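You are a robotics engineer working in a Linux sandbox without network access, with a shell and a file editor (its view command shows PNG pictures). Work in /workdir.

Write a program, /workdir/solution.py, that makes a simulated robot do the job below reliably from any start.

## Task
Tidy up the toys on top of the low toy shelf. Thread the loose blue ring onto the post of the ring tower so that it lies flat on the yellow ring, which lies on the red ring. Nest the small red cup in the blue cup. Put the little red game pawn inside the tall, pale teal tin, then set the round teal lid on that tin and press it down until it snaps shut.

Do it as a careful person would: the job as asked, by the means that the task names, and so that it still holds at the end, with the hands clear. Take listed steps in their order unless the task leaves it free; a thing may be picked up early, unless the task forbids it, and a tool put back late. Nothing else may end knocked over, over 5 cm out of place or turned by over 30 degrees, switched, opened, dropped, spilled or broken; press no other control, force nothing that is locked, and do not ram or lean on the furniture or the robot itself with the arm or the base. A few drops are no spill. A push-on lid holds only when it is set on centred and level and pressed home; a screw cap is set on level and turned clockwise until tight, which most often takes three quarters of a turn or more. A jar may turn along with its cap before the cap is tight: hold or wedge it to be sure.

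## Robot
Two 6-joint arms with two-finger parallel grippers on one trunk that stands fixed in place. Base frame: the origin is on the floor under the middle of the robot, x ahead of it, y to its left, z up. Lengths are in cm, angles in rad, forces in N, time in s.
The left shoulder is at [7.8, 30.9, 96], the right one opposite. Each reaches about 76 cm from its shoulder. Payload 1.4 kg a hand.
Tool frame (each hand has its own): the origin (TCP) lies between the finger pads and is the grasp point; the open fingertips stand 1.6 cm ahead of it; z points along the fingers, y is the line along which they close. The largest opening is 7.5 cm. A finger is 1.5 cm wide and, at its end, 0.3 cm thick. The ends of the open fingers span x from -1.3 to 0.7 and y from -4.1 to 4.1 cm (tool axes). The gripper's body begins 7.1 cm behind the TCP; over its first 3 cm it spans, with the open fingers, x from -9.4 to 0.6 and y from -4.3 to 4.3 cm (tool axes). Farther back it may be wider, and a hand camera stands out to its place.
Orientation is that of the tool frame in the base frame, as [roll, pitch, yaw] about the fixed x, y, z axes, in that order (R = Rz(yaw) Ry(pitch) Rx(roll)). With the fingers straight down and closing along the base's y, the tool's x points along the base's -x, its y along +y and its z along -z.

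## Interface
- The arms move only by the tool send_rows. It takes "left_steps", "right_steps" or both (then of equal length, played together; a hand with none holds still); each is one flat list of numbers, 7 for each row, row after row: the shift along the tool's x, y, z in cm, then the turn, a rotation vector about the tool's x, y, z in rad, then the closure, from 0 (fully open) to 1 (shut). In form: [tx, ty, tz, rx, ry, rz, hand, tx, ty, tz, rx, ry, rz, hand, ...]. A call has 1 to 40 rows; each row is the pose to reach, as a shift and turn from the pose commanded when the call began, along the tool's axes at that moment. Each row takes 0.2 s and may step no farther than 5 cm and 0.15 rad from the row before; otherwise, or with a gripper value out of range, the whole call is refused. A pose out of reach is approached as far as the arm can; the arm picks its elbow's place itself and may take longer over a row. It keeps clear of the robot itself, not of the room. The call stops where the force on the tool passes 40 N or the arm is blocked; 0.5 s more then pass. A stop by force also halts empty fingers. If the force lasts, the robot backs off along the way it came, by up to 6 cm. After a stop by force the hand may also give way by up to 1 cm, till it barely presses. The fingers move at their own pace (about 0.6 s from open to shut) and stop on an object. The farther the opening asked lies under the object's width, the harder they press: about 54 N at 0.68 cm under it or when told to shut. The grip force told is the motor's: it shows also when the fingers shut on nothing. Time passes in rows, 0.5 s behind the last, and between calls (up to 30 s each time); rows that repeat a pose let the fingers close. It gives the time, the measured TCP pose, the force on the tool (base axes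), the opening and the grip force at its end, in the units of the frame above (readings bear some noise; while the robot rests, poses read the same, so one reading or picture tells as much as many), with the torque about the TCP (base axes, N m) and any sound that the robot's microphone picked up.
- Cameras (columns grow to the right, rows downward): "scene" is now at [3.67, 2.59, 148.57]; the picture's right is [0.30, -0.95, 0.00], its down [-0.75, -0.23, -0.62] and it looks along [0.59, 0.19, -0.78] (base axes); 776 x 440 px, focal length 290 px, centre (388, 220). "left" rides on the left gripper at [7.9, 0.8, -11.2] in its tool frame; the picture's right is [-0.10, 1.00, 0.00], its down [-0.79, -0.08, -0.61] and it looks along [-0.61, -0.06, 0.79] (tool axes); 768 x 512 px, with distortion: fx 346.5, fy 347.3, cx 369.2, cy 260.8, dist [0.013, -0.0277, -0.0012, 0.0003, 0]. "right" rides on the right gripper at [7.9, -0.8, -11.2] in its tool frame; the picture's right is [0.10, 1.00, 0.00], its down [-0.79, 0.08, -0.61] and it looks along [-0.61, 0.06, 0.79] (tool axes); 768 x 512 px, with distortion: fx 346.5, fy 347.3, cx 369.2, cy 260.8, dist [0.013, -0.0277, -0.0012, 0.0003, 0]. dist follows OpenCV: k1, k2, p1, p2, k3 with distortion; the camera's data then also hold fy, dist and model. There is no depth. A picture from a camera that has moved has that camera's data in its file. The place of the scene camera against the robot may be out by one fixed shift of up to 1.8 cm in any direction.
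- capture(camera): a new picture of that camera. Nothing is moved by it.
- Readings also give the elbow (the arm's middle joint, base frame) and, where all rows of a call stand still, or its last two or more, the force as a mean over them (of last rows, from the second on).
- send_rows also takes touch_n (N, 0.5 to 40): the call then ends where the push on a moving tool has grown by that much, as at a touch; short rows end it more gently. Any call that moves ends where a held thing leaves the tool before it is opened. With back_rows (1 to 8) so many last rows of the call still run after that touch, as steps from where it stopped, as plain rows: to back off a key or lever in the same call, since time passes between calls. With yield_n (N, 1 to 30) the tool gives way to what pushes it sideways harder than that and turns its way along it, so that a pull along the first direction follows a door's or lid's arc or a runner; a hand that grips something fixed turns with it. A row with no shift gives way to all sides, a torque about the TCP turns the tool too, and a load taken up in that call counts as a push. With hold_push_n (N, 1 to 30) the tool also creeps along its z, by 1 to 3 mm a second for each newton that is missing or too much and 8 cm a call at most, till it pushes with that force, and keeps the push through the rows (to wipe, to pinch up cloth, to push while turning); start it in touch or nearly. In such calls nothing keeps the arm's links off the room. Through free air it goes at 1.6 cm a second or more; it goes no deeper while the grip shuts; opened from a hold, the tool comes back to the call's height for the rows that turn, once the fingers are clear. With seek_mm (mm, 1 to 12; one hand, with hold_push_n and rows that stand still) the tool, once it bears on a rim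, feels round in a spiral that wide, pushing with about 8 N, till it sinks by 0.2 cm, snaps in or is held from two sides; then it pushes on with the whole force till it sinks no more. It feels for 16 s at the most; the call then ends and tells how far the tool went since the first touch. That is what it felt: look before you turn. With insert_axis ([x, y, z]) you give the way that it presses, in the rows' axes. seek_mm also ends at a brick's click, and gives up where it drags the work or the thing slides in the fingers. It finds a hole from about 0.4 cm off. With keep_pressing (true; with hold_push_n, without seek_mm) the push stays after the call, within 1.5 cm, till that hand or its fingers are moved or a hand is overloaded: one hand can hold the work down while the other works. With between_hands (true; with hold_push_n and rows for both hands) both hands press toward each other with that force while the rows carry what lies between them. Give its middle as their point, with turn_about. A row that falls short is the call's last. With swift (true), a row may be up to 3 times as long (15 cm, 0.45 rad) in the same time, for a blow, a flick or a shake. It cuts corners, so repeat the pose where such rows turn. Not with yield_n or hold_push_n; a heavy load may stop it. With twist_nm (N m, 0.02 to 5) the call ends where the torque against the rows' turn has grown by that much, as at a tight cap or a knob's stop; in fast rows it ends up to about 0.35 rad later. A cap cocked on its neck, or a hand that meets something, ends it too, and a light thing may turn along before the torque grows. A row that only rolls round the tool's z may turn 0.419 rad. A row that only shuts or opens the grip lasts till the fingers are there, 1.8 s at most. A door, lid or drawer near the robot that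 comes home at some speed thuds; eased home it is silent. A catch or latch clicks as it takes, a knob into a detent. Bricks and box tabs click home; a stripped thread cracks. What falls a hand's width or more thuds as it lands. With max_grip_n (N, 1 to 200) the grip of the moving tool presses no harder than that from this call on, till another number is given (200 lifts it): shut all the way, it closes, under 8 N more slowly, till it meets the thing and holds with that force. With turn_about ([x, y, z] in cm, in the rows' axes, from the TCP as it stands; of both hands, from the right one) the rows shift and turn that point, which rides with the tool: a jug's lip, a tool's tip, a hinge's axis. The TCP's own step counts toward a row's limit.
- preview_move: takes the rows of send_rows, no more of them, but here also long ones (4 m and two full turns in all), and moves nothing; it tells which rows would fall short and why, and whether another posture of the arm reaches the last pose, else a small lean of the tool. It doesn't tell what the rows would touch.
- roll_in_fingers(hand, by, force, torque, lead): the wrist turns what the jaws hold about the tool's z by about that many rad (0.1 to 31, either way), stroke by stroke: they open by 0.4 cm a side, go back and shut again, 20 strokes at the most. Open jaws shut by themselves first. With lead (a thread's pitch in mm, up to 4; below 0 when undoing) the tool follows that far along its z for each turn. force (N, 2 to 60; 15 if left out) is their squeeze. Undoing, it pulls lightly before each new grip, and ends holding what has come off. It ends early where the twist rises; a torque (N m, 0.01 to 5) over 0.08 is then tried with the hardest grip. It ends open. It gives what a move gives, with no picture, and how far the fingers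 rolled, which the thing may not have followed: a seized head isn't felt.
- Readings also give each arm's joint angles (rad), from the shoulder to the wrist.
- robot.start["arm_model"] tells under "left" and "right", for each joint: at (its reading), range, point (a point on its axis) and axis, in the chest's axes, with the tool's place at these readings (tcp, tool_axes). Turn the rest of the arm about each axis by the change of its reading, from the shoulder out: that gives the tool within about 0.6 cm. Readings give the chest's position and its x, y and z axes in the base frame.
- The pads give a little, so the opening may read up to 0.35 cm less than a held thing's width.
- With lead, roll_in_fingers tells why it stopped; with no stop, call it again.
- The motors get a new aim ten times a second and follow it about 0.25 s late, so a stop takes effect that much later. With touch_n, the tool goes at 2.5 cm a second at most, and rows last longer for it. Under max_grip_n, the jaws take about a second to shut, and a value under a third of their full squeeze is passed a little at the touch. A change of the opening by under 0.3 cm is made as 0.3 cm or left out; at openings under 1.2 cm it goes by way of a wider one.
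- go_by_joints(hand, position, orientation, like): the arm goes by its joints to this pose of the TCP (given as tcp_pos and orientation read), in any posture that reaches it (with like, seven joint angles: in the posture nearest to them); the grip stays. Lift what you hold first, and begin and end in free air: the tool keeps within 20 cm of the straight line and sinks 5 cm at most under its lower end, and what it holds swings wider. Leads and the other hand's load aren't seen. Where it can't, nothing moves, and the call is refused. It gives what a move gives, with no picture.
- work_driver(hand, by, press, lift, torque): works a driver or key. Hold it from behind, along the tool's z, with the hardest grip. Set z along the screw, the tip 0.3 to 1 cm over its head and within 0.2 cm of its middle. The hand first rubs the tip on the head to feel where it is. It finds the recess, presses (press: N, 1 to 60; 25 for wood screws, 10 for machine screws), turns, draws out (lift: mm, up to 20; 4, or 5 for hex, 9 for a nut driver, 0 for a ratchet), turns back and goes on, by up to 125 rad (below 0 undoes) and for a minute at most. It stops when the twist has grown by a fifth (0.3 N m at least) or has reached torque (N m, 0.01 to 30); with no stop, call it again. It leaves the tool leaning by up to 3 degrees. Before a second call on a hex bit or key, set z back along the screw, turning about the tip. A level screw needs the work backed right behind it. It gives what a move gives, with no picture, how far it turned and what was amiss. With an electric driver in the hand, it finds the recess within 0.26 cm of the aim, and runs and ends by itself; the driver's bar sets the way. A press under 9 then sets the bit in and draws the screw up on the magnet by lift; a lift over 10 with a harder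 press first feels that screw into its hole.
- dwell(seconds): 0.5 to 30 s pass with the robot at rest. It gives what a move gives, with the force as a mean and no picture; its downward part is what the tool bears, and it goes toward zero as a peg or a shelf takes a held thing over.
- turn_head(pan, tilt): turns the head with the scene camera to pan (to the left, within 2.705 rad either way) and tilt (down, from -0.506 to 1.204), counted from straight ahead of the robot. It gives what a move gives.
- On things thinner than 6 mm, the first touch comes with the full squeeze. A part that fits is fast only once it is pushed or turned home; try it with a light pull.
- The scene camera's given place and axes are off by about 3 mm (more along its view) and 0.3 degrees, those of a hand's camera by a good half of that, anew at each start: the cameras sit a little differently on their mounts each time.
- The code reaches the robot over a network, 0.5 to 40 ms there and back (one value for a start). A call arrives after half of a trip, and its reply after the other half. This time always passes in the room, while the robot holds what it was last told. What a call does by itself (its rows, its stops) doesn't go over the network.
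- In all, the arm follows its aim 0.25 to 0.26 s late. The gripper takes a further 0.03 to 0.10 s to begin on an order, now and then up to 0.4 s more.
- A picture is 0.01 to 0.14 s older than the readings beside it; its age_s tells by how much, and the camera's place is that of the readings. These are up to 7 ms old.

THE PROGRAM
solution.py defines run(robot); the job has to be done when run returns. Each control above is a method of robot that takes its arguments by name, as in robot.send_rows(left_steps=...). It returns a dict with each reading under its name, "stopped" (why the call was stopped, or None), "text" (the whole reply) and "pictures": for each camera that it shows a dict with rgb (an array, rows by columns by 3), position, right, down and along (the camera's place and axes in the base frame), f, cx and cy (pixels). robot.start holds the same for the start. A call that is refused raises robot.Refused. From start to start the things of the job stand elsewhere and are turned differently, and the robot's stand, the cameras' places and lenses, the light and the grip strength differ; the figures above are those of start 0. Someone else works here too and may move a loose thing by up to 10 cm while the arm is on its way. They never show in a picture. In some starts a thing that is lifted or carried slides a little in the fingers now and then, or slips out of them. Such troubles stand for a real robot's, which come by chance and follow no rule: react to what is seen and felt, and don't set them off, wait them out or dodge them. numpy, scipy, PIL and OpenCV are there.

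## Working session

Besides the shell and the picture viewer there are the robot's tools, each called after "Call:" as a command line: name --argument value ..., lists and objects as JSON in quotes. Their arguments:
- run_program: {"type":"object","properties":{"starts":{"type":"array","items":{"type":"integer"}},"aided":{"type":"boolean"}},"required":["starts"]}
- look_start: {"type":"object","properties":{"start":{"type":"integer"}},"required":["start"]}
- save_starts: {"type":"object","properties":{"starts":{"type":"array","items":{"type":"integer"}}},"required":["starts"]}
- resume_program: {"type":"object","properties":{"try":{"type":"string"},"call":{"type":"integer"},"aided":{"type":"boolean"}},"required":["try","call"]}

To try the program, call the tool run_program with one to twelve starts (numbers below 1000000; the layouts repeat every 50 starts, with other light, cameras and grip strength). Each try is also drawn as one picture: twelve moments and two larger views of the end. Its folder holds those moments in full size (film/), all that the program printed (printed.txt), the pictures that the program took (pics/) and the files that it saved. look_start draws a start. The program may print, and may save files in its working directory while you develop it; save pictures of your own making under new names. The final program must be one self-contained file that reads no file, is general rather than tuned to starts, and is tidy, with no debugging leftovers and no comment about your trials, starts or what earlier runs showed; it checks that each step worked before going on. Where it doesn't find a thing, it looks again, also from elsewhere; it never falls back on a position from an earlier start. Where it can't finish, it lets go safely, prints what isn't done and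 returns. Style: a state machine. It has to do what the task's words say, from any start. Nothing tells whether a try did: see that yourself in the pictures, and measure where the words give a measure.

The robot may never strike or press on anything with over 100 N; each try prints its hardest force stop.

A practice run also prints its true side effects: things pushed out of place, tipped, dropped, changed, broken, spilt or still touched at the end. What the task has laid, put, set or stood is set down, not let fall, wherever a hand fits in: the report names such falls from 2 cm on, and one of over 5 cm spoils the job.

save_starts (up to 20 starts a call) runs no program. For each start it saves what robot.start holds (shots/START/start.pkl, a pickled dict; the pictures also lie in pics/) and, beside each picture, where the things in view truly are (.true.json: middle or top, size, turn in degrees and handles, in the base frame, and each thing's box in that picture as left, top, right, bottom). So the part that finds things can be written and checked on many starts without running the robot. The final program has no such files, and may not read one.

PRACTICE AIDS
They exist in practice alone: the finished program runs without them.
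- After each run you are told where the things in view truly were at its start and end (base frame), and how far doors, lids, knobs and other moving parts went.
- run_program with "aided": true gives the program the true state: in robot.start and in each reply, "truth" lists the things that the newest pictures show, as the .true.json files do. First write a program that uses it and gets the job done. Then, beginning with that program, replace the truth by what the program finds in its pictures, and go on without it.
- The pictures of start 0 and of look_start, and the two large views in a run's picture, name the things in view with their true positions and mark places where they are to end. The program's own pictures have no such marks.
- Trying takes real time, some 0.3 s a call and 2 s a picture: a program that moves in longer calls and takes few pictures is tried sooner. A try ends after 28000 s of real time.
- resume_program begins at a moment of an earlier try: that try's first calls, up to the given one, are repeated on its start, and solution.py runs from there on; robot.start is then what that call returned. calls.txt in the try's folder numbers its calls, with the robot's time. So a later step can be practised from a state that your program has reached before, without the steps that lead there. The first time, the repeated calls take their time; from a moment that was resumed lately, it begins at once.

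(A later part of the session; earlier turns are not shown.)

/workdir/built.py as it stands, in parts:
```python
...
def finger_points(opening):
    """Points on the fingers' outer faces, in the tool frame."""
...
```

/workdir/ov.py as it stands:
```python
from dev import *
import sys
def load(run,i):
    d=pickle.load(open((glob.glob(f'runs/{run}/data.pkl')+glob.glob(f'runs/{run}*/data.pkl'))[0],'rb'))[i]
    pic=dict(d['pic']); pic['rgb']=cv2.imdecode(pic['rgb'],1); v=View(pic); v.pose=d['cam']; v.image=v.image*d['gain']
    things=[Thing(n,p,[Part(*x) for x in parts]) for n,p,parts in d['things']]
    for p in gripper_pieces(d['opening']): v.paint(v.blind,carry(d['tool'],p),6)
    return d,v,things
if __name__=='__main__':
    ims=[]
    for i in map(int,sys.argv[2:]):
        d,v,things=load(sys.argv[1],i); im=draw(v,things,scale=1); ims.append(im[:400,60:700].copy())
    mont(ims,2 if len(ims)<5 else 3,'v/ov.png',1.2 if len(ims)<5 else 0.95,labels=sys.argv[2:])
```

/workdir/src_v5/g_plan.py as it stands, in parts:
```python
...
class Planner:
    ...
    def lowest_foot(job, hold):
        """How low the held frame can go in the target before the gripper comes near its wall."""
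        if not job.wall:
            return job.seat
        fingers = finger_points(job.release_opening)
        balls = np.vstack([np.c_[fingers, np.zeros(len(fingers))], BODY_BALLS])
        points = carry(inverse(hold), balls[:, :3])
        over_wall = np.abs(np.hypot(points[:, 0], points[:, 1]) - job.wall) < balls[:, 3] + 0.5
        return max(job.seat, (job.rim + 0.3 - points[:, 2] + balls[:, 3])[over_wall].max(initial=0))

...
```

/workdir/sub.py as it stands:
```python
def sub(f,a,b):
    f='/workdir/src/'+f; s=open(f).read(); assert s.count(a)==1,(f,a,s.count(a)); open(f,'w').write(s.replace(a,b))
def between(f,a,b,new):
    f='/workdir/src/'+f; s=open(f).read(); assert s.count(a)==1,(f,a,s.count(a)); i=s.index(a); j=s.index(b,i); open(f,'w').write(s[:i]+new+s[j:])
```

```bash
cd /workdir && python - <<'EOF'
from sub import *
sub('g_plan.py','''        fingers = finger_points(job.release_opening)
        balls''','''        fingers = np.vstack([finger_points(job.width), finger_points(job.release_opening)])
        balls''')
EOF
for r in runs/032_*; do echo $r $(grep "stance merit" $r/log.txt | cut -c22- | tr '\n' '|') $(grep -c "PRESS ->" $r/log.txt); done; python summ.py 032 | cut -c1-200 | head -40; ./mk.sh hooks.py
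```

```text
runs/032_start51 3.6 head -14 height 5.2| 3.8 head -44 height 1.9| 2.2 head 7 height 6.6| 3.6 head 7 height 12.8| 1
runs/032_start52 3.6 head -9 height 5.2| 3.8 head -41 height 1.7| 2.5 head 24 height 6.0| 3.8 head 24 height 12.8| 1
runs/032_start54 3.6 head -13 height 5.2| 3.7 head -41 height 1.6| 2.5 head 22 height 6.0| 3.8 head 21 height 12.8| 1
runs/032_start56 3.7 head -9 height 5.2| 3.8 head -43 height 1.8| 2.1 head 25 height 7.0| 3.6 head 25 height 12.8| 1
runs/032_start57 3.7 head -14 height 5.2| 3.8 head -44 height 0.9| 2.5 head 18 height 6.1| 3.8 head 18 height 12.8| 1
runs/032_start59 3.7 head -3 height 5.2| 3.8 head -32 height 1.8| 1.9 head 24 height 7.5| 1.8 head 12 height 12.8| 1
runs/032_start60 3.8 head -8 height 5.2| 3.8 head -24 height 1.8| 1.5 head 19 height 8.4| 1.8 head 19 height 12.8| 1
runs/032_start61 3.5 head -12 height 5.2| 3.8 head -43 height 1.8| 2.6 head 21 height 5.8| 3.6 head 21 height 12.8| 2
runs/032_start63 3.7 head -20 height 5.2| 3.8 head -48 height 0.9| 2.8 head 7 height 5.0| 3.8 head 19 height 12.8| 1
runs/032_start64 3.8 head -13 height 5.2| 3.8 head -45 height 2.3| 2.1 head 14 height 7.0| 3.4 head 14 height 12.8| 1
runs/032_start65 3.7 head -16 height 5.2| 3.8 head -44 height 1.9| 2.6 head -3 height 5.4| 3.7 head 10 height 12.8| 1
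runs/032_start69 3.8 head -3 height 5.2| 3.8 head -25 height 1.7| 1.6 head 23 height 8.4| 0.5 head 22 height 12.8| 1
032_start51 done 4 looks 49 [ring l34] ~44.9REACH [ring l34] [red l50] [pawn r22] [lid r46] !221.6    'snap'} 
      END ring at [56.5 17.  75.2  0. ] | red cup at [41.6 -6.  70.9  0. ] | pawn 3.2 z0.4 t0 | lid unseen 
032_start52 done 4 looks 48 [ring l34] ~47.6REACH [ring l34] [red l50] [pawn r30] [lid r42] !221.3    'snap'} 
      END ring at [57.6 22.  75.2  0. ] | red cup at [46.1 -6.  71.1  2. ] | pawn 1.8 z0.4 t0 | lid unseen 
032_start54 done 4 looks 43 [ring l34] [red l42] [pawn r22] [lid r42] !209.1    'snap'} 
      END ring at [53.  19.  75.2  0. ] | red cup at [57.2  1.6 70.9  0. ] | pawn 1.9 z0.4 t0 | lid unseen 
032_start56 done 4 looks 49 [ring l34] ~44.7REACH [ring l34] [red l50] [pawn r26] [lid r50] !225.9  stopped in row 6 (right hand): the arm was blocked; the commanded po 
      END ring at [56.4 22.1 75.2  0. ] | red cup at [43.  -4.3 70.9  0. ] | pawn 3.2 z0.4 t0 | lid unseen 
032_start57 done 4 looks 45 [ring l34] [red l54] [pawn r30] [lid r42] !211.6    'snap'} 
      END ring at [54.2 17.  75.2  0. ] | red cup at [44.  -8.2 71.3  0. ] | pawn 2.9 z0.4 t0 | lid unseen 
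032_start59 done 4 looks 50 [ring l34] [red l46] [pawn r26] ~143.6REACH [pawn r34] [lid r50] !229.1  stopped in row 6 (right hand): the arm was blocked; the commanded po 
      END ring at [57.8 27.1 75.2  0. ] | red cup at [49.1  1.8 71.3  0. ] | pawn 3.3 z0.4 t0 | lid unseen 
032_start60 done 4 looks 50 [ring l38] [red l58] [pawn r22] ~155.1REACH [pawn r22] [lid r54] !232.8    'snap'} 
      END ring at [62.9 22.  75.2  0. ] | red cup at [60.   5.6 70.9  0. ] | pawn 3.0 z0.4 t0 | lid unseen 
032_start61 done 4 looks 45 [ring l34] [red l50] [pawn r22] [lid r38] ~220.3LIFT_ !226.9    'snap'} 
      END ring at [53.  19.2 75.2  0. ] | red cup at [43.9 -6.5 71.2  1. ] | pawn 2.2 z0.4 t0 | lid unseen 
032_start63 done 4 looks 44 [ring l34] [red l38] [pawn r22] [lid r34] !214.2    'snap'} 
      END ring at [47.8 14.1 75.2  0. ] | red cup at [39.8 -8.8 71.   0. ] | pawn 2.1 z0.4 t0 | lid unseen 
032_start64 done 4 looks 45 [ring l42] [red l58] [pawn r34] [lid r50] !223.2    'snap'} 
      END ring at [63.1 17.  75.2  0. ] | red cup at [ 53.2 -17.7  71.    3. ] | pawn 1.8 z0.4 t0 | lid unseen 
032_start65 done 4 looks 45 [ring l34] [red l58] [pawn r22] [lid r38] !223.8    'snap'} 
      END ring at [51.1 17.1 75.2  0. ] | red cup at [36.2  1.3 71.   2. ] | pawn 1.5 z0.4 t0 | lid unseen 
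032_start69 done 4 looks 48 [ring l38] [red l54] [pawn r30] <142.4 REACH -> the pawn does not show where it should be> [pawn r26] [lid r54] !234.6    'snap'} 
      END ring at [62.2 27.  75.2  0. ] | red cup at [51.6  8.6 70.9  0. ] | pawn 2.9 z0.4 t0 | lid unseen 
1810 solution.py
```

Call:
run_program --starts '[70,73,75,77,78,79,80,81,82,83,84,85]' --aided true

```text
start 70: the program ran to its end; ended at 230 s after 146 calls; force stops 0; side effects: none; picture: runs/033_start70/film.png
truly, at the start (base frame, cm): tower ring middle [42.9, 8.7, 70.9], turned 167.0 degrees; tower ring middle [48.0, 19.9, 74.3], turned 180.0 degrees; stacking cup middle [58.5, 5.8, 72.0], turned 111.0 degrees; stacking cup top [39.2, -2.3, 70.5], turned 74.0 degrees; game pawn middle [39.9, -18.3, 72.1], turned 163.0 degrees; tea caddy middle [56.9, -11.0, 76.4], turned -15.0 degrees; leafy plant middle [45.3, 54.8, 85.2], turned 180.0 degrees; stacking cup middle [39.2, -2.3, 72.1], turned 74.0 degrees; tea caddy lid middle [51.0, -24.1, 71.7], turned 180.0 degrees; tower ring middle [48.0, 19.9, 72.5], turned 180.0 degrees; ring tower middle [48.0, 19.9, 76.0], turned 180.0 degrees
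truly, at the end (base frame, cm): tower ring middle [48.0, 19.9, 76.1], turned -180.0 degrees; tower ring middle [48.0, 19.9, 74.3], turned 180.0 degrees; stacking cup middle [39.7, -2.0, 73.2], turned 68.0 degrees; stacking cup top [39.7, -2.0, 70.5], turned 75.0 degrees; game pawn middle [57.3, -10.9, 72.5], turned 152.0 degrees; tea caddy middle [57.1, -11.0, 76.4], turned -15.0 degrees; leafy plant middle [45.3, 54.8, 85.2], turned 180.0 degrees
Done: thread the blue ring onto the post
Done: nest the red cup in the blue cup
Done: put the pawn in the tin
Done: press the lid onto the tin

start 73: the program ran to its end; ended at 354 s after 228 calls; force stops 0; side effects: none; picture: runs/033_start73/film.png
truly, at the start (base frame, cm): tower ring middle [48.9, 15.4, 70.9], turned 32.0 degrees; tower ring middle [63.5, 22.0, 74.3], turned -180.0 degrees; stacking cup middle [68.5, 4.8, 72.0], turned 166.0 degrees; stacking cup top [58.3, 3.2, 70.5], turned 55.0 degrees; game pawn middle [44.6, -12.5, 72.1], turned 46.0 degrees; tea caddy middle [69.5, -8.0, 76.4], turned -180.0 degrees; leafy plant middle [55.3, 54.8, 85.2], turned 180.0 degrees
truly, at the end (base frame, cm): tower ring middle [63.5, 22.1, 76.1], turned 7.0 degrees; tower ring middle [63.5, 22.0, 74.3], turned -180.0 degrees; stacking cup middle [58.5, 3.3, 73.3], turned 166.0 degrees; stacking cup top [58.5, 3.3, 70.5], turned 54.0 degrees; tea caddy middle [69.7, -7.9, 76.4], turned 179.0 degrees
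REACH: the lid does not show where it should be
Done: thread the blue ring onto the post
Done: nest the red cup in the blue cup
Done: put the pawn in the tin
Done: press the lid onto the tin

start 75: the program ran to its end; ended at 263 s after 164 calls; force stops 0; side effects: none; picture: runs/033_start75/film.png
truly, at the start (base frame, cm): tower ring middle [49.7, 12.7, 70.9], turned -155.0 degrees; tower ring middle [58.0, 24.0, 74.3], turned 180.0 degrees; stacking cup middle [59.2, 12.4, 72.0], turned -76.0 degrees; stacking cup top [50.9, 3.6, 70.5], turned -171.0 degrees; game pawn middle [51.8, -5.1, 72.1], turned -129.0 degrees; tea caddy middle [66.0, -3.7, 76.4], turned 23.0 degrees; stacking cup middle [50.9, 3.6, 72.1], turned -171.0 degrees; tower ring middle [58.0, 24.0, 72.5], turned 180.0 degrees; ring tower middle [58.0, 24.0, 76.0], turned 180.0 degrees
truly, at the end (base frame, cm): tower ring middle [57.9, 24.0, 76.1], turned -135.0 degrees; tower ring middle [58.0, 24.0, 74.3], turned 180.0 degrees; stacking cup middle [50.9, 3.6, 72.9], turned -92.0 degrees; stacking cup top [50.9, 3.6, 70.5], turned -171.0 degrees; game pawn middle [68.6, -2.5, 72.5], turned -132.0 degrees; tea caddy middle [67.0, -3.2, 76.4], turned 23.0 degrees
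GRASP: the left arm was stopped: stopped in row 6 (left hand): the held thing left the tool; the commanded pose is now the measured one
Done: thread the blue ring onto the post
Done: nest the red cup in the blue cup
Done: put the pawn in the tin
Done: press the lid onto the tin

start 77: the program ran to its end; ended at 226 s after 138 calls; force stops 0; side effects: none; picture: runs/033_start77/film.png
truly, at the start (base frame, cm): tower ring middle [37.9, 0.6, 70.9], turned -11.0 degrees; tower ring middle [52.4, 22.0, 74.3], turned 180.0 degrees; stacking cup middle [55.4, 7.7, 72.0], turned -91.0 degrees; stacking cup top [47.0, -3.2, 70.5], turned -88.0 degrees; game pawn middle [37.4, -15.4, 72.1], turned 69.0 degrees; tea caddy middle [58.4, -8.0, 76.4], turned 180.0 degrees; stacking cup middle [47.0, -3.2, 72.1], turned -88.0 degrees; tea caddy lid middle [55.4, -22.0, 71.7], turned 180.0 degrees; tower ring middle [52.4, 22.0, 72.5], turned 180.0 degrees; ring tower middle [52.4, 22.0, 76.0], turned 180.0 degrees
truly, at the end (base frame, cm): tower ring middle [52.3, 22.1, 76.1], turned 22.0 degrees; tower ring middle [52.4, 22.0, 74.3], turned 180.0 degrees; stacking cup middle [47.0, -3.1, 73.2], turned -116.0 degrees; stacking cup top [47.0, -3.1, 70.5], turned -87.0 degrees; game pawn middle [61.8, -7.1, 72.5], turned 57.0 degrees; tea caddy middle [58.7, -8.0, 76.4], turned -179.0 degrees; leafy plant middle [45.3, 54.8, 85.2], turned 180.0 degrees
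Done: thread the blue ring onto the post
Done: nest the red cup in the blue cup
Done: put the pawn in the tin
Done: press the lid onto the tin

start 78: the program ran to its end; ended at 223 s after 140 calls; force stops 0; side effects: none; picture: runs/033_start78/film.png
truly, at the start (base frame, cm): tower ring middle [48.2, 12.6, 70.9], turned 32.0 degrees; tower ring middle [53.0, 24.3, 74.3], turned -180.0 degrees; stacking cup middle [58.3, 13.8, 72.0], turned 156.0 degrees; stacking cup top [46.7, 1.7, 70.5], turned -130.0 degrees; game pawn middle [48.0, -11.4, 72.1], turned -69.0 degrees; tea caddy middle [61.4, -5.1, 76.4], turned -14.0 degrees; stacking cup middle [46.7, 1.7, 72.1], turned -130.0 degrees; tower ring middle [53.0, 24.3, 72.5], turned -180.0 degrees; ring tower middle [53.0, 24.3, 76.0], turned -180.0 degrees; tea caddy lid middle [56.0, -19.7, 71.7], turned -180.0 degrees
truly, at the end (base frame, cm): tower ring middle [53.0, 24.4, 76.1], turned 49.0 degrees; tower ring middle [53.0, 24.3, 74.3], turned -180.0 degrees; stacking cup middle [46.7, 1.7, 72.9], turned 129.0 degrees; stacking cup top [46.7, 1.7, 70.5], turned -130.0 degrees; game pawn middle [64.3, -3.8, 72.5], turned -71.0 degrees; tea caddy middle [61.5, -5.1, 76.4], turned -14.0 degrees; leafy plant middle [50.3, 59.8, 85.2], turned 180.0 degrees
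Done: thread the blue ring onto the post
Done: nest the red cup in the blue cup
Done: put the pawn in the tin
Done: press the lid onto the tin

start 79: the program ran to its end; ended at 260 s after 165 calls; force stops 0; side effects: none; picture: runs/033_start79/film.png
truly, at the start (base frame, cm): tower ring middle [47.2, 9.9, 70.9], turned -76.0 degrees; tower ring middle [60.9, 22.0, 74.3], turned 180.0 degrees; stacking cup middle [68.4, 1.9, 72.0], turned -152.0 degrees; stacking cup top [45.8, -4.5, 70.5], turned 13.0 degrees; game pawn middle [55.8, -25.4, 72.1], turned 90.0 degrees; tea caddy middle [66.9, -8.0, 76.4], turned 180.0 degrees; stacking cup middle [45.8, -4.5, 72.1], turned 13.0 degrees; leafy plant middle [55.3, 54.8, 85.2], turned 180.0 degrees
truly, at the end (base frame, cm): tower ring middle [60.9, 21.9, 76.1], turned -132.0 degrees; tower ring middle [60.9, 22.0, 74.3], turned 180.0 degrees; stacking cup middle [45.9, -4.5, 72.9], turned -156.0 degrees; stacking cup top [45.9, -4.5, 70.5], turned 13.0 degrees; game pawn middle [69.3, -7.4, 72.5], turned 105.0 degrees; tea caddy middle [67.6, -7.7, 76.4], turned 180.0 degrees
CARRY: the lid does not show where it should be
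Done: thread the blue ring onto the post
Done: nest the red cup in the blue cup
Done: put the pawn in the tin
Done: press the lid onto the tin

start 80: the program ran to its end; ended at 223 s after 140 calls; force stops 0; side effects: none; picture: runs/033_start80/film.png
truly, at the start (base frame, cm): tower ring middle [36.6, 12.9, 70.9], turned -100.0 degrees; tower ring middle [46.2, 27.0, 74.3], turned 180.0 degrees; stacking cup middle [54.7, 7.8, 72.0], turned -31.0 degrees; stacking cup top [36.1, 1.1, 70.5], turned 24.0 degrees; game pawn middle [39.8, -14.6, 72.1], turned -155.0 degrees; tea caddy middle [53.3, -4.0, 76.4], turned 113.0 degrees; stacking cup middle [36.1, 1.1, 72.1], turned 24.0 degrees; tower ring middle [46.2, 27.0, 72.5], turned 180.0 degrees; ring tower middle [46.2, 27.0, 76.0], turned 180.0 degrees; tea caddy lid middle [49.2, -17.0, 71.7], turned 180.0 degrees; crayon picture of flowers middle [64.1, 13.0, 128.0], turned -90.0 degrees
truly, at the end (base frame, cm): tower ring middle [46.0, 27.1, 76.1], turned -75.0 degrees; tower ring middle [46.2, 27.0, 74.3], turned 180.0 degrees; stacking cup middle [35.8, 1.3, 72.9], turned -32.0 degrees; stacking cup top [35.8, 1.3, 70.5], turned 24.0 degrees; game pawn middle [55.5, -2.9, 72.5], turned -150.0 degrees; tea caddy middle [53.4, -4.0, 76.4], turned 113.0 degrees; leafy plant middle [45.3, 59.8, 85.2], turned 180.0 degrees; tower ring middle [46.2, 27.0, 72.5], turned 180.0 degrees; ring tower middle [46.2, 27.0, 76.0], turned 180.0 degrees
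Done: thread the blue ring onto the post
Done: nest the red cup in the blue cup
Done: put the pawn in the tin
Done: press the lid onto the tin

start 81: the program ran to its end; ended at 237 s after 150 calls; force stops 0; side effects: none; picture: runs/033_start81/film.png
truly, at the start (base frame, cm): tower ring middle [45.4, 20.9, 70.9], turned -80.0 degrees; tower ring middle [56.5, 27.0, 74.3], turned 180.0 degrees; stacking cup middle [63.9, 11.9, 72.0], turned -126.0 degrees; stacking cup top [47.3, -8.2, 70.5], turned 156.0 degrees; game pawn middle [49.3, -20.2, 72.1], turned -150.0 degrees; tea caddy middle [60.4, -2.1, 76.4], turned 156.0 degrees; stacking cup middle [47.3, -8.2, 72.1], turned 156.0 degrees; leafy plant middle [50.3, 59.8, 85.2], turned 180.0 degrees
truly, at the end (base frame, cm): tower ring middle [56.3, 27.1, 76.1], turned -136.0 degrees; tower ring middle [56.5, 27.0, 74.3], turned 180.0 degrees; stacking cup middle [47.2, -8.1, 73.3], turned -161.0 degrees; stacking cup top [47.2, -8.1, 70.5], turned 156.0 degrees; game pawn middle [63.1, -0.8, 72.5], turned -135.0 degrees; tea caddy middle [60.8, -2.0, 76.4], turned 159.0 degrees
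Done: thread the blue ring onto the post
Done: nest the red cup in the blue cup
Done: put the pawn in the tin
Done: press the lid onto the tin

start 82: the program ran to its end; ended at 225 s after 145 calls; force stops 0; side effects: none; picture: runs/033_start82/film.png
truly, at the start (base frame, cm): tower ring middle [41.8, 21.9, 70.9], turned 170.0 degrees; tower ring middle [56.9, 22.0, 74.3], turned 180.0 degrees; stacking cup middle [61.7, 4.4, 72.0], turned -115.0 degrees; stacking cup top [46.1, -3.3, 70.5], turned 140.0 degrees; game pawn middle [46.6, -17.4, 72.1], turned -104.0 degrees; tea caddy middle [58.0, -5.8, 76.4], turned -174.0 degrees; leafy plant middle [50.3, 54.8, 85.2], turned 180.0 degrees; stacking cup middle [46.1, -3.3, 72.1], turned 140.0 degrees
truly, at the end (base frame, cm): tower ring middle [56.8, 22.0, 76.1], turned 173.0 degrees; tower ring middle [56.9, 22.0, 74.3], turned 180.0 degrees; stacking cup middle [46.2, -3.3, 73.2], turned -105.0 degrees; stacking cup top [46.2, -3.3, 70.5], turned 138.0 degrees; game pawn middle [60.0, -4.8, 72.5], turned -97.0 degrees; tea caddy middle [58.1, -5.6, 76.4], turned -175.0 degrees; leafy plant middle [50.3, 54.8, 85.2], turned 180.0 degrees
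Done: thread the blue ring onto the post
Done: nest the red cup in the blue cup
Done: put the pawn in the tin
Done: press the lid onto the tin

start 83: the program ran to its end; ended at 228 s after 142 calls; force stops 0; side effects: none; picture: runs/033_start83/film.png
truly, at the start (base frame, cm): tower ring middle [46.6, 5.7, 70.9], turned 173.0 degrees; tower ring middle [58.0, 19.5, 74.3], turned 180.0 degrees; stacking cup middle [59.7, 3.8, 72.0], turned 87.0 degrees; stacking cup top [52.3, -5.3, 70.5], turned -118.0 degrees; game pawn middle [45.6, -21.6, 72.1], turned -46.0 degrees; tea caddy middle [66.8, -8.6, 76.4], turned -176.0 degrees; stacking cup middle [52.3, -5.3, 72.1], turned -118.0 degrees; leafy plant middle [55.3, 54.8, 85.2], turned 180.0 degrees; tea caddy lid middle [61.0, -24.5, 71.7], turned 180.0 degrees
truly, at the end (base frame, cm): tower ring middle [58.0, 19.5, 76.1], turned -168.0 degrees; tower ring middle [58.0, 19.5, 74.3], turned 180.0 degrees; stacking cup middle [52.4, -5.2, 72.9], turned 75.0 degrees; stacking cup top [52.4, -5.2, 70.5], turned -116.0 degrees; game pawn middle [68.6, -7.9, 72.5], turned -37.0 degrees; tea caddy middle [67.2, -8.4, 76.4], turned -176.0 degrees
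Done: thread the blue ring onto the post
Done: nest the red cup in the blue cup
Done: put the pawn in the tin
Done: press the lid onto the tin

start 84: the program ran to its end; ended at 220 s after 142 calls; force stops 0; side effects: none; picture: runs/033_start84/film.png
truly, at the start (base frame, cm): tower ring middle [43.6, 12.5, 70.9], turned -126.0 degrees; tower ring middle [58.0, 22.0, 74.3], turned 180.0 degrees; stacking cup middle [62.0, 4.1, 72.0], turned -30.0 degrees; stacking cup top [43.4, -1.5, 70.5], turned -133.0 degrees; game pawn middle [48.2, -24.8, 72.1], turned 167.0 degrees; tea caddy middle [64.0, -8.0, 76.4], turned 180.0 degrees; leafy plant middle [50.3, 54.8, 85.2], turned 180.0 degrees; stacking cup middle [43.4, -1.5, 72.1], turned -133.0 degrees; tea caddy lid middle [61.0, -22.0, 71.7], turned 180.0 degrees
truly, at the end (base frame, cm): tower ring middle [57.9, 22.1, 76.1], turned -111.0 degrees; tower ring middle [58.0, 22.0, 74.3], turned 180.0 degrees; stacking cup middle [43.4, -1.4, 73.2], turned -47.0 degrees; stacking cup top [43.3, -1.3, 70.5], turned -132.0 degrees; game pawn middle [66.5, -7.7, 72.5], turned 167.0 degrees; tea caddy middle [64.1, -7.8, 76.4], turned 177.0 degrees; leafy plant middle [50.3, 54.8, 85.2], turned 180.0 degrees
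Done: thread the blue ring onto the post
Done: nest the red cup in the blue cup
Done: put the pawn in the tin
Done: press the lid onto the tin

start 85: the program ran to its end; ended at 233 s after 143 calls; force stops 0; side effects: none; picture: runs/033_start85/film.png
truly, at the start (base frame, cm): tower ring middle [50.6, -4.3, 70.9], turned 50.0 degrees; tower ring middle [58.0, 14.6, 74.3], turned 180.0 degrees; stacking cup middle [68.6, 2.5, 72.0], turned 78.0 degrees; stacking cup top [57.6, -14.3, 70.5], turned 61.0 degrees; game pawn middle [49.7, -31.2, 72.1], turned -104.0 degrees; tea caddy middle [68.2, -8.8, 76.4], turned 88.0 degrees; stacking cup middle [57.6, -14.3, 72.1], turned 61.0 degrees; tea caddy lid middle [61.0, -29.4, 71.7], turned 180.0 degrees; tower ring middle [58.0, 14.6, 72.5], turned 180.0 degrees; ring tower middle [58.0, 14.6, 76.0], turned 180.0 degrees
truly, at the end (base frame, cm): tower ring middle [57.9, 14.7, 76.1], turned 71.0 degrees; tower ring middle [58.0, 14.6, 74.3], turned 180.0 degrees; stacking cup middle [57.8, -14.5, 72.9], turned 50.0 degrees; stacking cup top [57.8, -14.5, 70.5], turned 60.0 degrees; game pawn middle [71.2, -7.8, 72.5], turned -85.0 degrees; tea caddy middle [68.6, -8.7, 76.4], turned 88.0 degrees
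Done: thread the blue ring onto the post
Done: nest the red cup in the blue cup
Done: put the pawn in the tin
Done: press the lid onto the tin
```

```bash
cd /workdir && python summ.py 033 | cut -c1-260; awk '/plan lid/{n=1} n' runs/033_start73/log.txt | grep -v "slide miss\|swing" | cut -c1-200 | head -90
```

```text
033_start70 done 4 looks 46 [ring l34] [red l38] [pawn r22] [lid r42] !215.8    'snap'} 
      END ring at [48.  19.9 75.2  0. ] | red cup at [39.7 -2.  71.1  2. ] | pawn 0.2 z0.4 t0 | lid unseen 
033_start73 done 4 looks 75 [ring l38] ~43.7REACH [ring l38] [red l54] [pawn r22] [lid r54] ~217.2SEAT  ~233.3SET_D [lid r70] ~255.8REACH [lid r70] ~266.4REACH [lid r66] ~281.2REACH [lid r66] <290.0 REACH -> the lid does not show where it should be> [lid r66] 
      END ring at [63.5 22.1 75.2  0. ] | red cup at [58.5  3.3 71.3  0. ] | pawn unseen | lid unseen 
033_start75 done 4 looks 49 [ring l38] !52.5  stopped in row 6 (left hand): the held thing left the tool; the comm <53.2 GRASP -> the left arm was stopped: stopped in row 6 (left hand): the held thing left the t> [ring l34] [red l26] [pawn r26] [lid r54] !244.
      END ring at [57.9 24.  75.2  0. ] | red cup at [50.9  3.6 70.9  0. ] | pawn 1.7 z0.4 t0 | lid unseen 
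033_start77 done 4 looks 43 [ring l34] [red l30] [pawn r22] [lid r46] !210.9    'snap'} 
      END ring at [52.3 22.1 75.2  0. ] | red cup at [47.  -3.1 71.1  0. ] | pawn 3.2 z0.4 t0 | lid unseen 
033_start78 done 4 looks 44 [ring l34] [red l22] [pawn r22] [lid r46] !209.1    'snap'} 
      END ring at [53.  24.4 75.2  0. ] | red cup at [46.7  1.7 70.9  0. ] | pawn 3.1 z0.4 t0 | lid unseen 
033_start79 done 4 looks 53 [ring l34] ~43.1REACH [ring l34] [red l58] <124.7 CARRY -> the lid does not show where it should be> [pawn r34] [lid r50] !244.4  stopped in row 6 (right hand): the arm was blocked; the commanded po 
      END ring at [60.9 21.9 75.2  0. ] | red cup at [45.9 -4.5 70.8  0. ] | pawn 1.7 z0.4 t0 | lid unseen 
033_start80 done 4 looks 44 [ring l34] [red l54] [pawn r22] [lid r34] !208.8    'snap'} 
      END ring 0.2 z5.2 t0 | red cup at [35.8  1.3 70.9  0. ] | pawn 2.4 z0.4 t0 | lid unseen 
033_start81 done 4 looks 48 [ring l34] ~43.7REACH [ring l34] [red l42] [pawn r26] [lid r50] !222.7    'snap'} 
      END ring at [56.3 27.1 75.2  0. ] | red cup at [47.2 -8.1 71.2  1. ] | pawn 2.6 z0.4 t0 | lid unseen 
033_start82 done 4 looks 45 [ring l34] [red l50] [pawn r22] [lid r42] !210.8    'snap'} 
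      END ring at [56.8 22.  75.2  0. ] | red cup at [46.2 -3.3 71.2  0. ] | pawn 2.1 z0.4 t0 | lid unseen 
033_start83 done 4 looks 44 [ring l34] [red l34] [pawn r34] [lid r50] !211.5    'snap'} 
      END ring at [58.  19.5 75.2  0. ] | red cup at [52.4 -5.2 70.9  0. ] | pawn 1.5 z0.4 t0 | lid unseen 
033_start84 done 4 looks 44 [ring l34] [red l50] [pawn r26] [lid r50] !204.0    'snap'} 
      END ring at [57.9 22.1 75.2  0. ] | red cup at [43.4 -1.4 71.1  2. ] | pawn 2.4 z0.4 t0 | lid unseen 
033_start85 done 4 looks 45 [ring l34] [red l58] [pawn r26] [lid r50] !217.5  stopped in row 6 (right hand): the arm was blocked; the commanded po 
      END ring at [57.9 14.7 75.2  0. ] | red cup at [ 57.8 -14.5  70.8   0. ] | pawn 2.8 z0.4 t0 | lid unseen 
 191.3   plan lid right tilt 54 head 7 merit 1.9
 192.7     fingers (4.859999999999999,) 4.9 0.0
 198.4   look 40 right d [-0.   -0.11  0.24] [ 0.4 -0.1  0. ] tin:120/159
 198.4        rel [ -3.18 -14.2    0.05] lean [-0.3  0.1] T0  grip [11.52  0.22 13.48] true [ -3. -14.   0.   0.]
 200.2   look 41 right d [-0.01  0.1  -0.21] [-0. -0. -0.] tin:73/88 lid:75/82
 200.2        rel [ -2.98 -13.99   0.05] lean [-0.3  0.1] T0  grip [5.07 0.2  8.55] true [ -3. -14.   0.   0.]
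 202.4   look 42 right d [0.03 0.02 0.11] [-0.1  0.3  0. ] tin:59/74 lid:90/122
 202.4        rel [ -2.98 -13.92   0.05] lean [-0.3  0.1] T0  grip [ 2.99 -0.05  4.7 ] true [ -3. -14.   0.   0.]
 204.2   look 43 right d [0.   0.02 0.02] [0.  0.1 0. ] tin:61/71 lid:82/125
 204.2        rel [ -3.03 -13.95   0.05] lean [-0.1 -0. ] T0  grip [ 1.91 -0.09  2.18] true [ -3. -14.   0.   0.]
 204.2 REACH -> State.GRASP
 206.3     fingers (0, 45) 2.44 43.4
 208.5   look 44 right d [-0.01 -0.01 -0.08] [-0.1 -0.1  0.1] tin:68/80
 208.5        rel [ -4.55 -14.1    3.53] lean [0.3 0.1] T0  grip [2.   0.01 2.06] true [ -4.5 -14.1   3.4   1. ]
 208.5 GRASP -> State.CARRY
 211.3   look 45 right d [-0.01 -0.01  0.06] [ 0.1 -0.4 -0. ] tin:94/121 blue cup:16/20
 211.3        rel [-10.55 -14.85  14.75] lean [-2.2 -3.1] T4  grip [2.64 0.16 3.  ] true [-10.7 -14.9  14.3   3. ]
 214.5   look 46 right d [ 0.05 -0.13 -0.15] [-0.2  0.1  0. ] tin:60/71 tower:43/49
 214.5        rel [-3.24 -1.31 18.76] lean [-1.2 -3.3] T4  grip [2.65 0.14 3.  ] true [-3.3 -1.3 18.3  3. ]
 217.2   look 47 right d [0.02 0.02 0.04] [0.1 0.1 0.1] tin:67/74 tower:4/5
 217.2        rel [ 0.03 -0.2  14.64] lean [-0.9 -3.3] T3  grip [2.65 0.13 2.99] true [-0.1 -0.2 14.2  3. ]
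 217.2 CARRY -> State.SEAT
 217.2   stance merit -0.5 head 18 height 12.8
 217.2 SEAT -> State.CARRY
 217.2 CARRY -> State.SET_DOWN
 226.2   look 48 right d [-0.22 -0.19  0.02] [ 0.  -0.2  0. ] tin:37/64 tower:96/112 blue cup:4/14
 226.2        rel [-22.     0.95   6.14] lean [ 0.6 -0. ] T1  grip [2.65 0.16 2.95] true [-21.8   0.9   5.9   2. ]
 230.6     fingers (4.859999999999999,) 4.82 0.2
 233.3 SET_DOWN -> State.SURVEY
 241.8   head plant[59.6, 55.7] tin[70.8, -8.4] tower[64.7, 21.9] blue cup[59.6, 2.8] lid[51.9, -5.9]
 241.8 SURVEY -> State.CHOOSE
 241.8 CHOOSE -> State.PLAN
 241.8 PLAN -> State.REACH
 241.8   plan lid right tilt 70 head 16 merit 6.5
 243.1     fingers (4.859999999999999,) 4.82 0.0
 249.4   look 49 right d [ 0.1  -0.07  0.03] [ 0.1 -0.2  0. ] tin:27/66 tower:131/147 blue cup:39/62
 249.4        rel [-19.01   2.58   0.04] lean [0. 0.] T0  grip [14.2   0.27 10.13] true [-18.7   2.4   0.    0. ]
 251.2   look 50 right d [ 0.1   0.09 -0.01] [-0.   0.   0.1] tin:48/92 tower:124/162 blue cup:61/86 lid:59/94
 251.2        rel [-18.82   2.55   0.06] lean [-0.1  0. ] T0  grip [6.41 0.11 6.88] true [-18.7   2.4   0.    0. ]
 253.6   look 51 right d [-0.15 -0.02  0.05] [ 0.   0.1 -0.1] tin:35/63 tower:121/139 blue cup:47/66 lid:76/107
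 253.6        rel [-19.34   2.56   0.04] lean [-0.  0.] T0  grip [ 3.93 -0.06  3.82] true [-18.7   2.4   0.    0. ]
 255.8   look 52 right d [ 0.03 -0.08 -0.01] [0.1 0.1 0.1] tin:27/72 tower:67/83 blue cup:2/42 lid:44/86
 255.8        rel [-20.43   5.63   1.22] lean [-10.8  -3. ] T11 L grip [1.34 3.59 0.53] true [-18.7   2.4   0.    0. ]
 255.8 REACH -> State.CHOOSE
 255.8 CHOOSE -> State.PLAN
 255.8 PLAN -> State.REACH
 255.8   plan lid right tilt 70 head 20 merit 5.9
 257.9     fingers (4.859999999999999,) 4.82 0.0
 260.4   look 53 right d [-0.18 -0.06 -0.12] [ 0.2 -0.2 -0.2] tin:33/59 tower:149/169 blue cup:25/34
 260.4        rel [-20.56   5.62   1.22] lean [-10.8  -3. ] T11 L grip [14.85  3.49  5.57] true [-18.7   2.4   0.    0. ]
 262.0   look 54 right d [0.1  0.07 0.01] [-0.2  0.1 -0. ] tin:36/63 tower:121/137 blue cup:32/53
 262.0        rel [-20.79   5.55   1.22] lean [-10.8  -3. ] T11 L grip [13.21  0.18 10.2 ] true [-18.7   2.4   0.    0. ]
 263.8   look 55 right d [ 0.15 -0.02  0.05] [-0.  -0.1  0.2] tin:55/95 tower:114/140 blue cup:37/55 lid:17/105
 263.8        rel [-20.38   5.57   1.22] lean [-10.8  -3. ] T11 L grip [5.91 0.37 7.65] true [-18.7   2.4   0.    0. ]
 266.4   look 56 right d [-0.09 -0.    0.11] [ 0.   0.3 -0.2] tin:34/55 tower:127/147 blue cup:54/75 lid:65/98
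 266.4        rel [-19.22   2.47   0.05] lean [-0. -0.] T0  grip [ 4.68 -3.54  5.1 ] true [-18.7   2.4   0.    0. ]
 266.4 REACH -> State.CHOOSE
 266.4 CHOOSE -> State.PLAN
 266.4 PLAN -> State.REACH
 266.4   plan lid right tilt 66 head 16 merit 6.5
 268.1     fingers (4.859999999999999,) 4.82 0.1
 270.0   look 57 right d [-0.26  0.01 -0.18] [ 0.1 -0.  -0.1] tin:37/61 tower:128/148 blue cup:26/42
 270.0        rel [-19.41   2.6    0.05] lean [-0. -0.] T0  grip [14.84 -3.38  9.  ] true [-18.7   2.4   0.    0. ]
 271.4   look 58 right d [0.13 0.06 0.09] [-0.  -0.   0.1] tin:32/73 tower:126/144 blue cup:45/68
 271.4        rel [-19.4    2.52   0.05] lean [-0. -0.] T0  grip [13.81  0.07 11.01] true [-18.7   2.4   0.    0. ]
 273.2   look 59 right d [ 0.19 -0.09  0.01] [-0.1 -0.2  0.1] tin:48/88 tower:117/148 blue cup:64/87 lid:80/111
 273.2        rel [-18.73   2.5    0.07] lean [-0.1 -0. ] T0  grip [ 5.65 -0.04  7.65] true [-18.7   2.4   0.    0. ]
 275.4   look 60 right d [0.02 0.03 0.1 ] [0.  0.  0.1] tin:29/63 tower:142/160 blue cup:50/68 lid:75/115
 275.4        rel [-18.68   2.57   0.07] lean [-0.1 -0. ] T0  grip [ 4.01 -0.11  3.9 ] true [-18.7   2.4   0.    0. ]
 277.6   look 61 right d [-0.13 -0.07 -0.15] [-0.   0.2 -0.1] tin:29/68 tower:101/114 blue cup:20/43 lid:63/90
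 277.6        rel [-18.85   2.46   0.08] lean [-0.2 -0. ] T0  grip [1.95 0.14 1.81] true [-18.7   2.4   0.    0. ]
 281.2   look 62 right d [ 0.08 -0.01  0.11] [-0.1 -0.1  0. ] tin:27/76 tower:103/114 blue cup:39/66 lid:26/50
 281.2        rel [-26.95  12.71   0.07] lean [0. 0.] T0  grip [ 4.61 12.04 -3.15] true [-18.7   2.4   0.    0. ]
 281.2 REACH -> State.CHOOSE
 281.2 CHOOSE -> State.PLAN
 281.2 PLAN -> State.REACH
 281.2   plan lid right tilt 66 head 42 merit 6.7
 283.4     fingers (4.859999999999999,) 4.82 0.1
 285.7   look 63 right d [-0.07  0.01  0.09] [ 0.1 -0.2 -0.1] tin:43/85 tower:110/124 blue cup:50/68
 285.7        rel [-27.14  12.69   0.07] lean [0. 0.] T0  grip [14.   12.08 11.22] true [-18.7   2.4   0.    0. ]
 288.2   look 64 right d [ 0.   -0.07 -0.14] [ 0.1 -0.  -0.1] tin:20/31 tower:103/114 blue cup:31/56
 288.2        rel [-27.14  12.66   0.07] lean [0. 0.] T0  grip [13.69  0.2  10.97] true [-18.7   2.4   0.    0. ]
 290.0   look 65 right d [0.09 0.04 0.18] [-0.   0.1  0.1] tin:43/55 tower:89/111 blue cup:66/91 lid:8/94
 290.0 REACH -> the lid does not show where it should be
 293.9 RECOVER -> State.SURVEY
 303.3   head plant[59.6, 55.7] tin[70.6, -8.4] tower[64.6, 22.0] blue cup[59.5, 3.0] lid[52.1, -5.9]
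 303.3 SURVEY -> State.CHOOSE
 303.3 CHOOSE -> State.PLAN
 303.3 PLAN -> State.REACH
 303.3   plan lid right tilt 66 head 16 merit 6.6
```

```bash
cd /workdir && awk '/plan lid/{n=1} n' runs/033_start79/log.txt | cut -c1-200 | sed -n 14,70p
```

```text
 224.6        rel [ -3.12 -13.94   0.05] lean [-0.2  0. ] T0  grip [1.74 0.08 2.45] true [ -3. -14.   0.   0.]
 224.6 REACH -> State.GRASP
 226.2     fingers (0, 45) 2.43 43.0
 228.3     slide miss [-0.19 -0.04 -0.37] [-0.1  1.   0. ] F [3.4, 0.7, -3.6] w 2.43
 228.3   look 47 right d [-0.02  0.03 -0.09] [-0.1 -0.1  0.1] tin:63/80
 228.3        rel [ -4.68 -14.17   3.36] lean [0.5 0.1] T1  grip [1.98 0.02 2.28] true [ -4.5 -14.3   3.2   1. ]
 228.3 GRASP -> State.CARRY
 230.9     swing right [ 62.17 -22.95  88.44] miss [-0.35 -0.05 -0.52] w 2.43
 230.9   look 48 right d [-0.08 -0.05 -0.14] [ 0.2 -0.1  0. ] tin:131/153
 230.9        rel [ -5.34 -14.35  15.32] lean [1.7 0.1] T2  grip [1.98 0.04 2.28] true [ -5.  -14.4  15.    2. ]
 234.0     swing right [ 63.93 -10.01  92.7 ] miss [-0.27 -0.16 -0.78] w 2.43
 234.0   look 49 right d [-0.   -0.15  0.21] [-0.3 -0.1 -0. ] tin:107/117 tower:82/88
 234.0        rel [-3.47 -1.58 19.93] lean [0.9 0.4] T1  grip [1.98 0.03 2.29] true [-3.3 -1.5 19.6  2. ]
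 235.7     swing right [67.12 -9.13 89.12] miss [-0.01 -0.1  -0.57] w 2.43
 235.7   look 50 right d [-0.    0.07 -0.05] [0.1 0.  0. ] tin:89/97 tower:20/23
 235.7        rel [-0.2  -0.38 16.1 ] lean [ 0.  -0.1] T0  grip [1.97 0.02 2.3 ] true [-0.1 -0.3 15.9  1. ]
 235.7 CARRY -> State.SEAT
 235.7   stance merit 3.6 head 19 height 12.8
 236.9     slide miss [-0.28 -0.08 -0.58] [-0.1  0.7  0.1] F [-3.1, -2.0, 2.3] w 2.43
 236.9   look 51 right d [ 0.03 -0.07 -0.01] [-0. -0.  0.] tin:75/84 tower:22/25
 236.9        rel [-0.23 -0.29 15.  ] lean [0.6 0.1] T1  grip [1.97 0.02 2.31] true [-0.2 -0.2 14.7  2. ]
 238.7     slide miss [0.27 0.11 0.42] [ 0.3 -0.7  0.2] F [2.6, 0.9, 5.2] w 2.43
 238.7 SEAT -> State.PRESS
 238.7     @ set along 0.09 across -0.03 z 12.9 tilt 0 target [67.1 -7.9 70.   0. ] 
 240.4     push (6,) [67.59 -8.42 85.81] F [0.0, -1.0, 5.4] 
 242.2     push (11,) [67.6  -8.39 85.45] F [-0.2, 0.4, 11.4] 
 244.4    ! send_rows stopped in row 6 (right hand): the arm was blocked; the commanded pose is now the measured one {'heard': 'snap'}
 245.1     push (15,) [67.97 -8.32 86.1 ] F [6.5, 2.2, 0.5] snap
 246.8     push (2,) [67.97 -8.32 85.91] F [-1.7, -0.3, 0.7] snap
 246.8 PRESS -> State.RELEASE
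 248.0     fingers (4.859999999999999,) 4.83 0.0
 249.7     slide miss [-0.29 -0.1  -0.16] [-0.1  0.5 -0.1] F [-5.4, -2.8, -2.6] w 4.83
 251.8     slide miss [-0.13 -0.04  0.13] [-0.   0.1  0.1] F [9.8, 4.4, -0.6] w 4.83
 251.8   look 52 right d [-0.22 -0.08 -0.1 ] [-0.1  0.1 -0.2] tin:4/14 tower:33/38 lid:60/66
 251.8        rel [ 0.41  0.14 13.03] lean [-0.7 -0.6] T1 L grip [5.33 0.05 7.55] true [ 0.   0.  12.8  0. ]
 251.8 RELEASE -> State.CHECK
 251.8 CHECK -> State.SURVEY
 258.6     swing right [ 21.58 -40.01 103.45] miss [-0.2   0.08 -0.05] w 4.83
 259.6   head plant[59.9, 55.9] tin[67.7, -8.4] tower[61.8, 22.0] blue cup[46.7, -5.2]
 259.6 SURVEY -> State.CHOOSE
 259.6 CHOOSE -> State.DONE
 259.6 END ring at [60.9 21.9 75.2  0. ] | red cup at [45.9 -4.5 70.8  0. ] | pawn 1.7 z0.4 t0 | lid unseen
```

```bash
cd /workdir && python ov.py 033_start73 50 51 52 60 61 62; awk '/plan lid/{n=1} n' runs/033_start73/log.txt | grep -v "slide miss\|swing" | cut -c1-200 | sed -n 91,140p
```

```text
 304.7     fingers (4.859999999999999,) 4.82 0.1
 311.0   look 66 right d [-0.05  0.04 -0.15] [ 0.2 -0.1 -0.4] tin:49/74 tower:129/147 blue cup:45/69
 311.0        rel [-18.85   2.37   0.07] lean [ 0. -0.] T0  grip [13.67  0.09 10.89] true [-18.7   2.4   0.    0. ]
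 312.8   look 67 right d [ 0.09  0.09 -0.05] [-0.2 -0.2  0.2] tin:74/89 tower:130/159 blue cup:65/89 lid:74/103
 312.8        rel [-18.81   2.44   0.09] lean [-0.1 -0. ] T0  grip [5.88 0.17 7.25] true [-18.7   2.4   0.    0. ]
 314.9   look 68 right d [ 0.04 -0.04  0.02] [0.  0.1 0.1] tin:29/62 tower:139/160 blue cup:45/60 lid:75/116
 314.9        rel [-18.77   2.52   0.09] lean [-0.1 -0. ] T0  grip [ 3.72 -0.06  3.87] true [-18.7   2.4   0.    0. ]
 317.0   look 69 right d [-0.06 -0.03  0.08] [-0.  -0.  -0.1] tin:49/67 tower:102/116 blue cup:28/48 lid:72/107
 317.0        rel [-19.04   2.29   0.09] lean [-0.1 -0. ] T0  grip [2.24 0.05 1.59] true [-18.7   2.4   0.    0. ]
 317.0 REACH -> State.GRASP
 319.3     fingers (0, 45) 2.44 43.0
 321.5   look 70 right d [0.04 0.01 0.01] [ 0.   0.1 -0.1] tin:43/64 tower:135/160 blue cup:38/40
 321.5        rel [-20.73   1.51   3.39] lean [0.7 0.5] T1  grip [ 2.37 -0.04  1.47] true [-20.4   1.7   3.2   1. ]
 321.5 GRASP -> State.CARRY
 324.1   look 71 right d [-0.25  0.01 -0.09] [ 0.2 -0.3  0. ] tin:60/122 tower:136/154 blue cup:30/56
 324.1        rel [-21.11   1.61  15.71] lean [2.7 1.1] T3  grip [2.32 0.04 1.56] true [-20.6   1.6  15.5   2. ]
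 328.0   look 72 right d [ 0.14  0.05 -0.19] [-0.  -0.1  0.1] tin:89/124
 328.0        rel [-0.35  0.5  15.43] lean [2.6 0.5] T3  grip [2.31 0.03 1.56] true [-0.2  0.5 15.2  2. ]
 328.0 CARRY -> State.SEAT
 328.0   stance merit 3.5 head 7 height 12.8
 329.4   look 73 right d [-0.01  0.   -0.05] [-0.  0. -0.] tin:20/27
 329.4        rel [-0.42 -0.07 14.59] lean [1.2 0.5] T1  grip [2.31 0.05 1.55] true [-0.2 -0.1 14.6  0. ]
 331.0 SEAT -> State.PRESS
 331.0     @ set along 0.10 across -0.01 z 12.9 tilt 0 target [69.6 -8.  70.   0. ] 
 332.7     push (6,) [70.12 -8.49 85.37] F [-1.3, -1.4, 5.9] 
 334.9    ! send_rows stopped in row 6 (right hand): the arm was blocked; the commanded pose is now the measured one {}
 335.7     push (11,) [70.42 -8.47 85.69] F [2.1, 0.5, 0.4] 
 337.9    ! send_rows stopped in row 6 (right hand): the arm was blocked; the commanded pose is now the measured one {'heard': 'snap'}
 338.6     push (15,) [70.42 -8.47 85.41] F [-1.1, -0.1, 0.9] snap
 340.3     push (2,) [70.39 -8.45 85.36] F [-1.0, 0.4, 3.0] snap
 340.3 PRESS -> State.RELEASE
 341.5     fingers (4.859999999999999,) 4.83 0.1
 345.3   look 74 right d [ 0.  0. -0.] [ 0. -0. -0.] lid:47/79
 345.3        rel [ 0.25  0.26 12.7 ] lean [-3.5 -0.3] T3 L grip [7.15 0.21 5.45] true [ 0.   0.  12.8  0. ]
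 345.3 RELEASE -> State.CHECK
 345.3 CHECK -> State.SURVEY
 353.7   head plant[59.6, 55.7] tin[70.7, -8.6] tower[64.3, 21.7] blue cup[60.1, 3.3]
 353.7 SURVEY -> State.CHOOSE
 353.7 CHOOSE -> State.DONE
 353.7 END ring at [63.5 22.1 75.2  0. ] | red cup at [58.5  3.3 71.3  0. ] | pawn unseen | lid unseen
```

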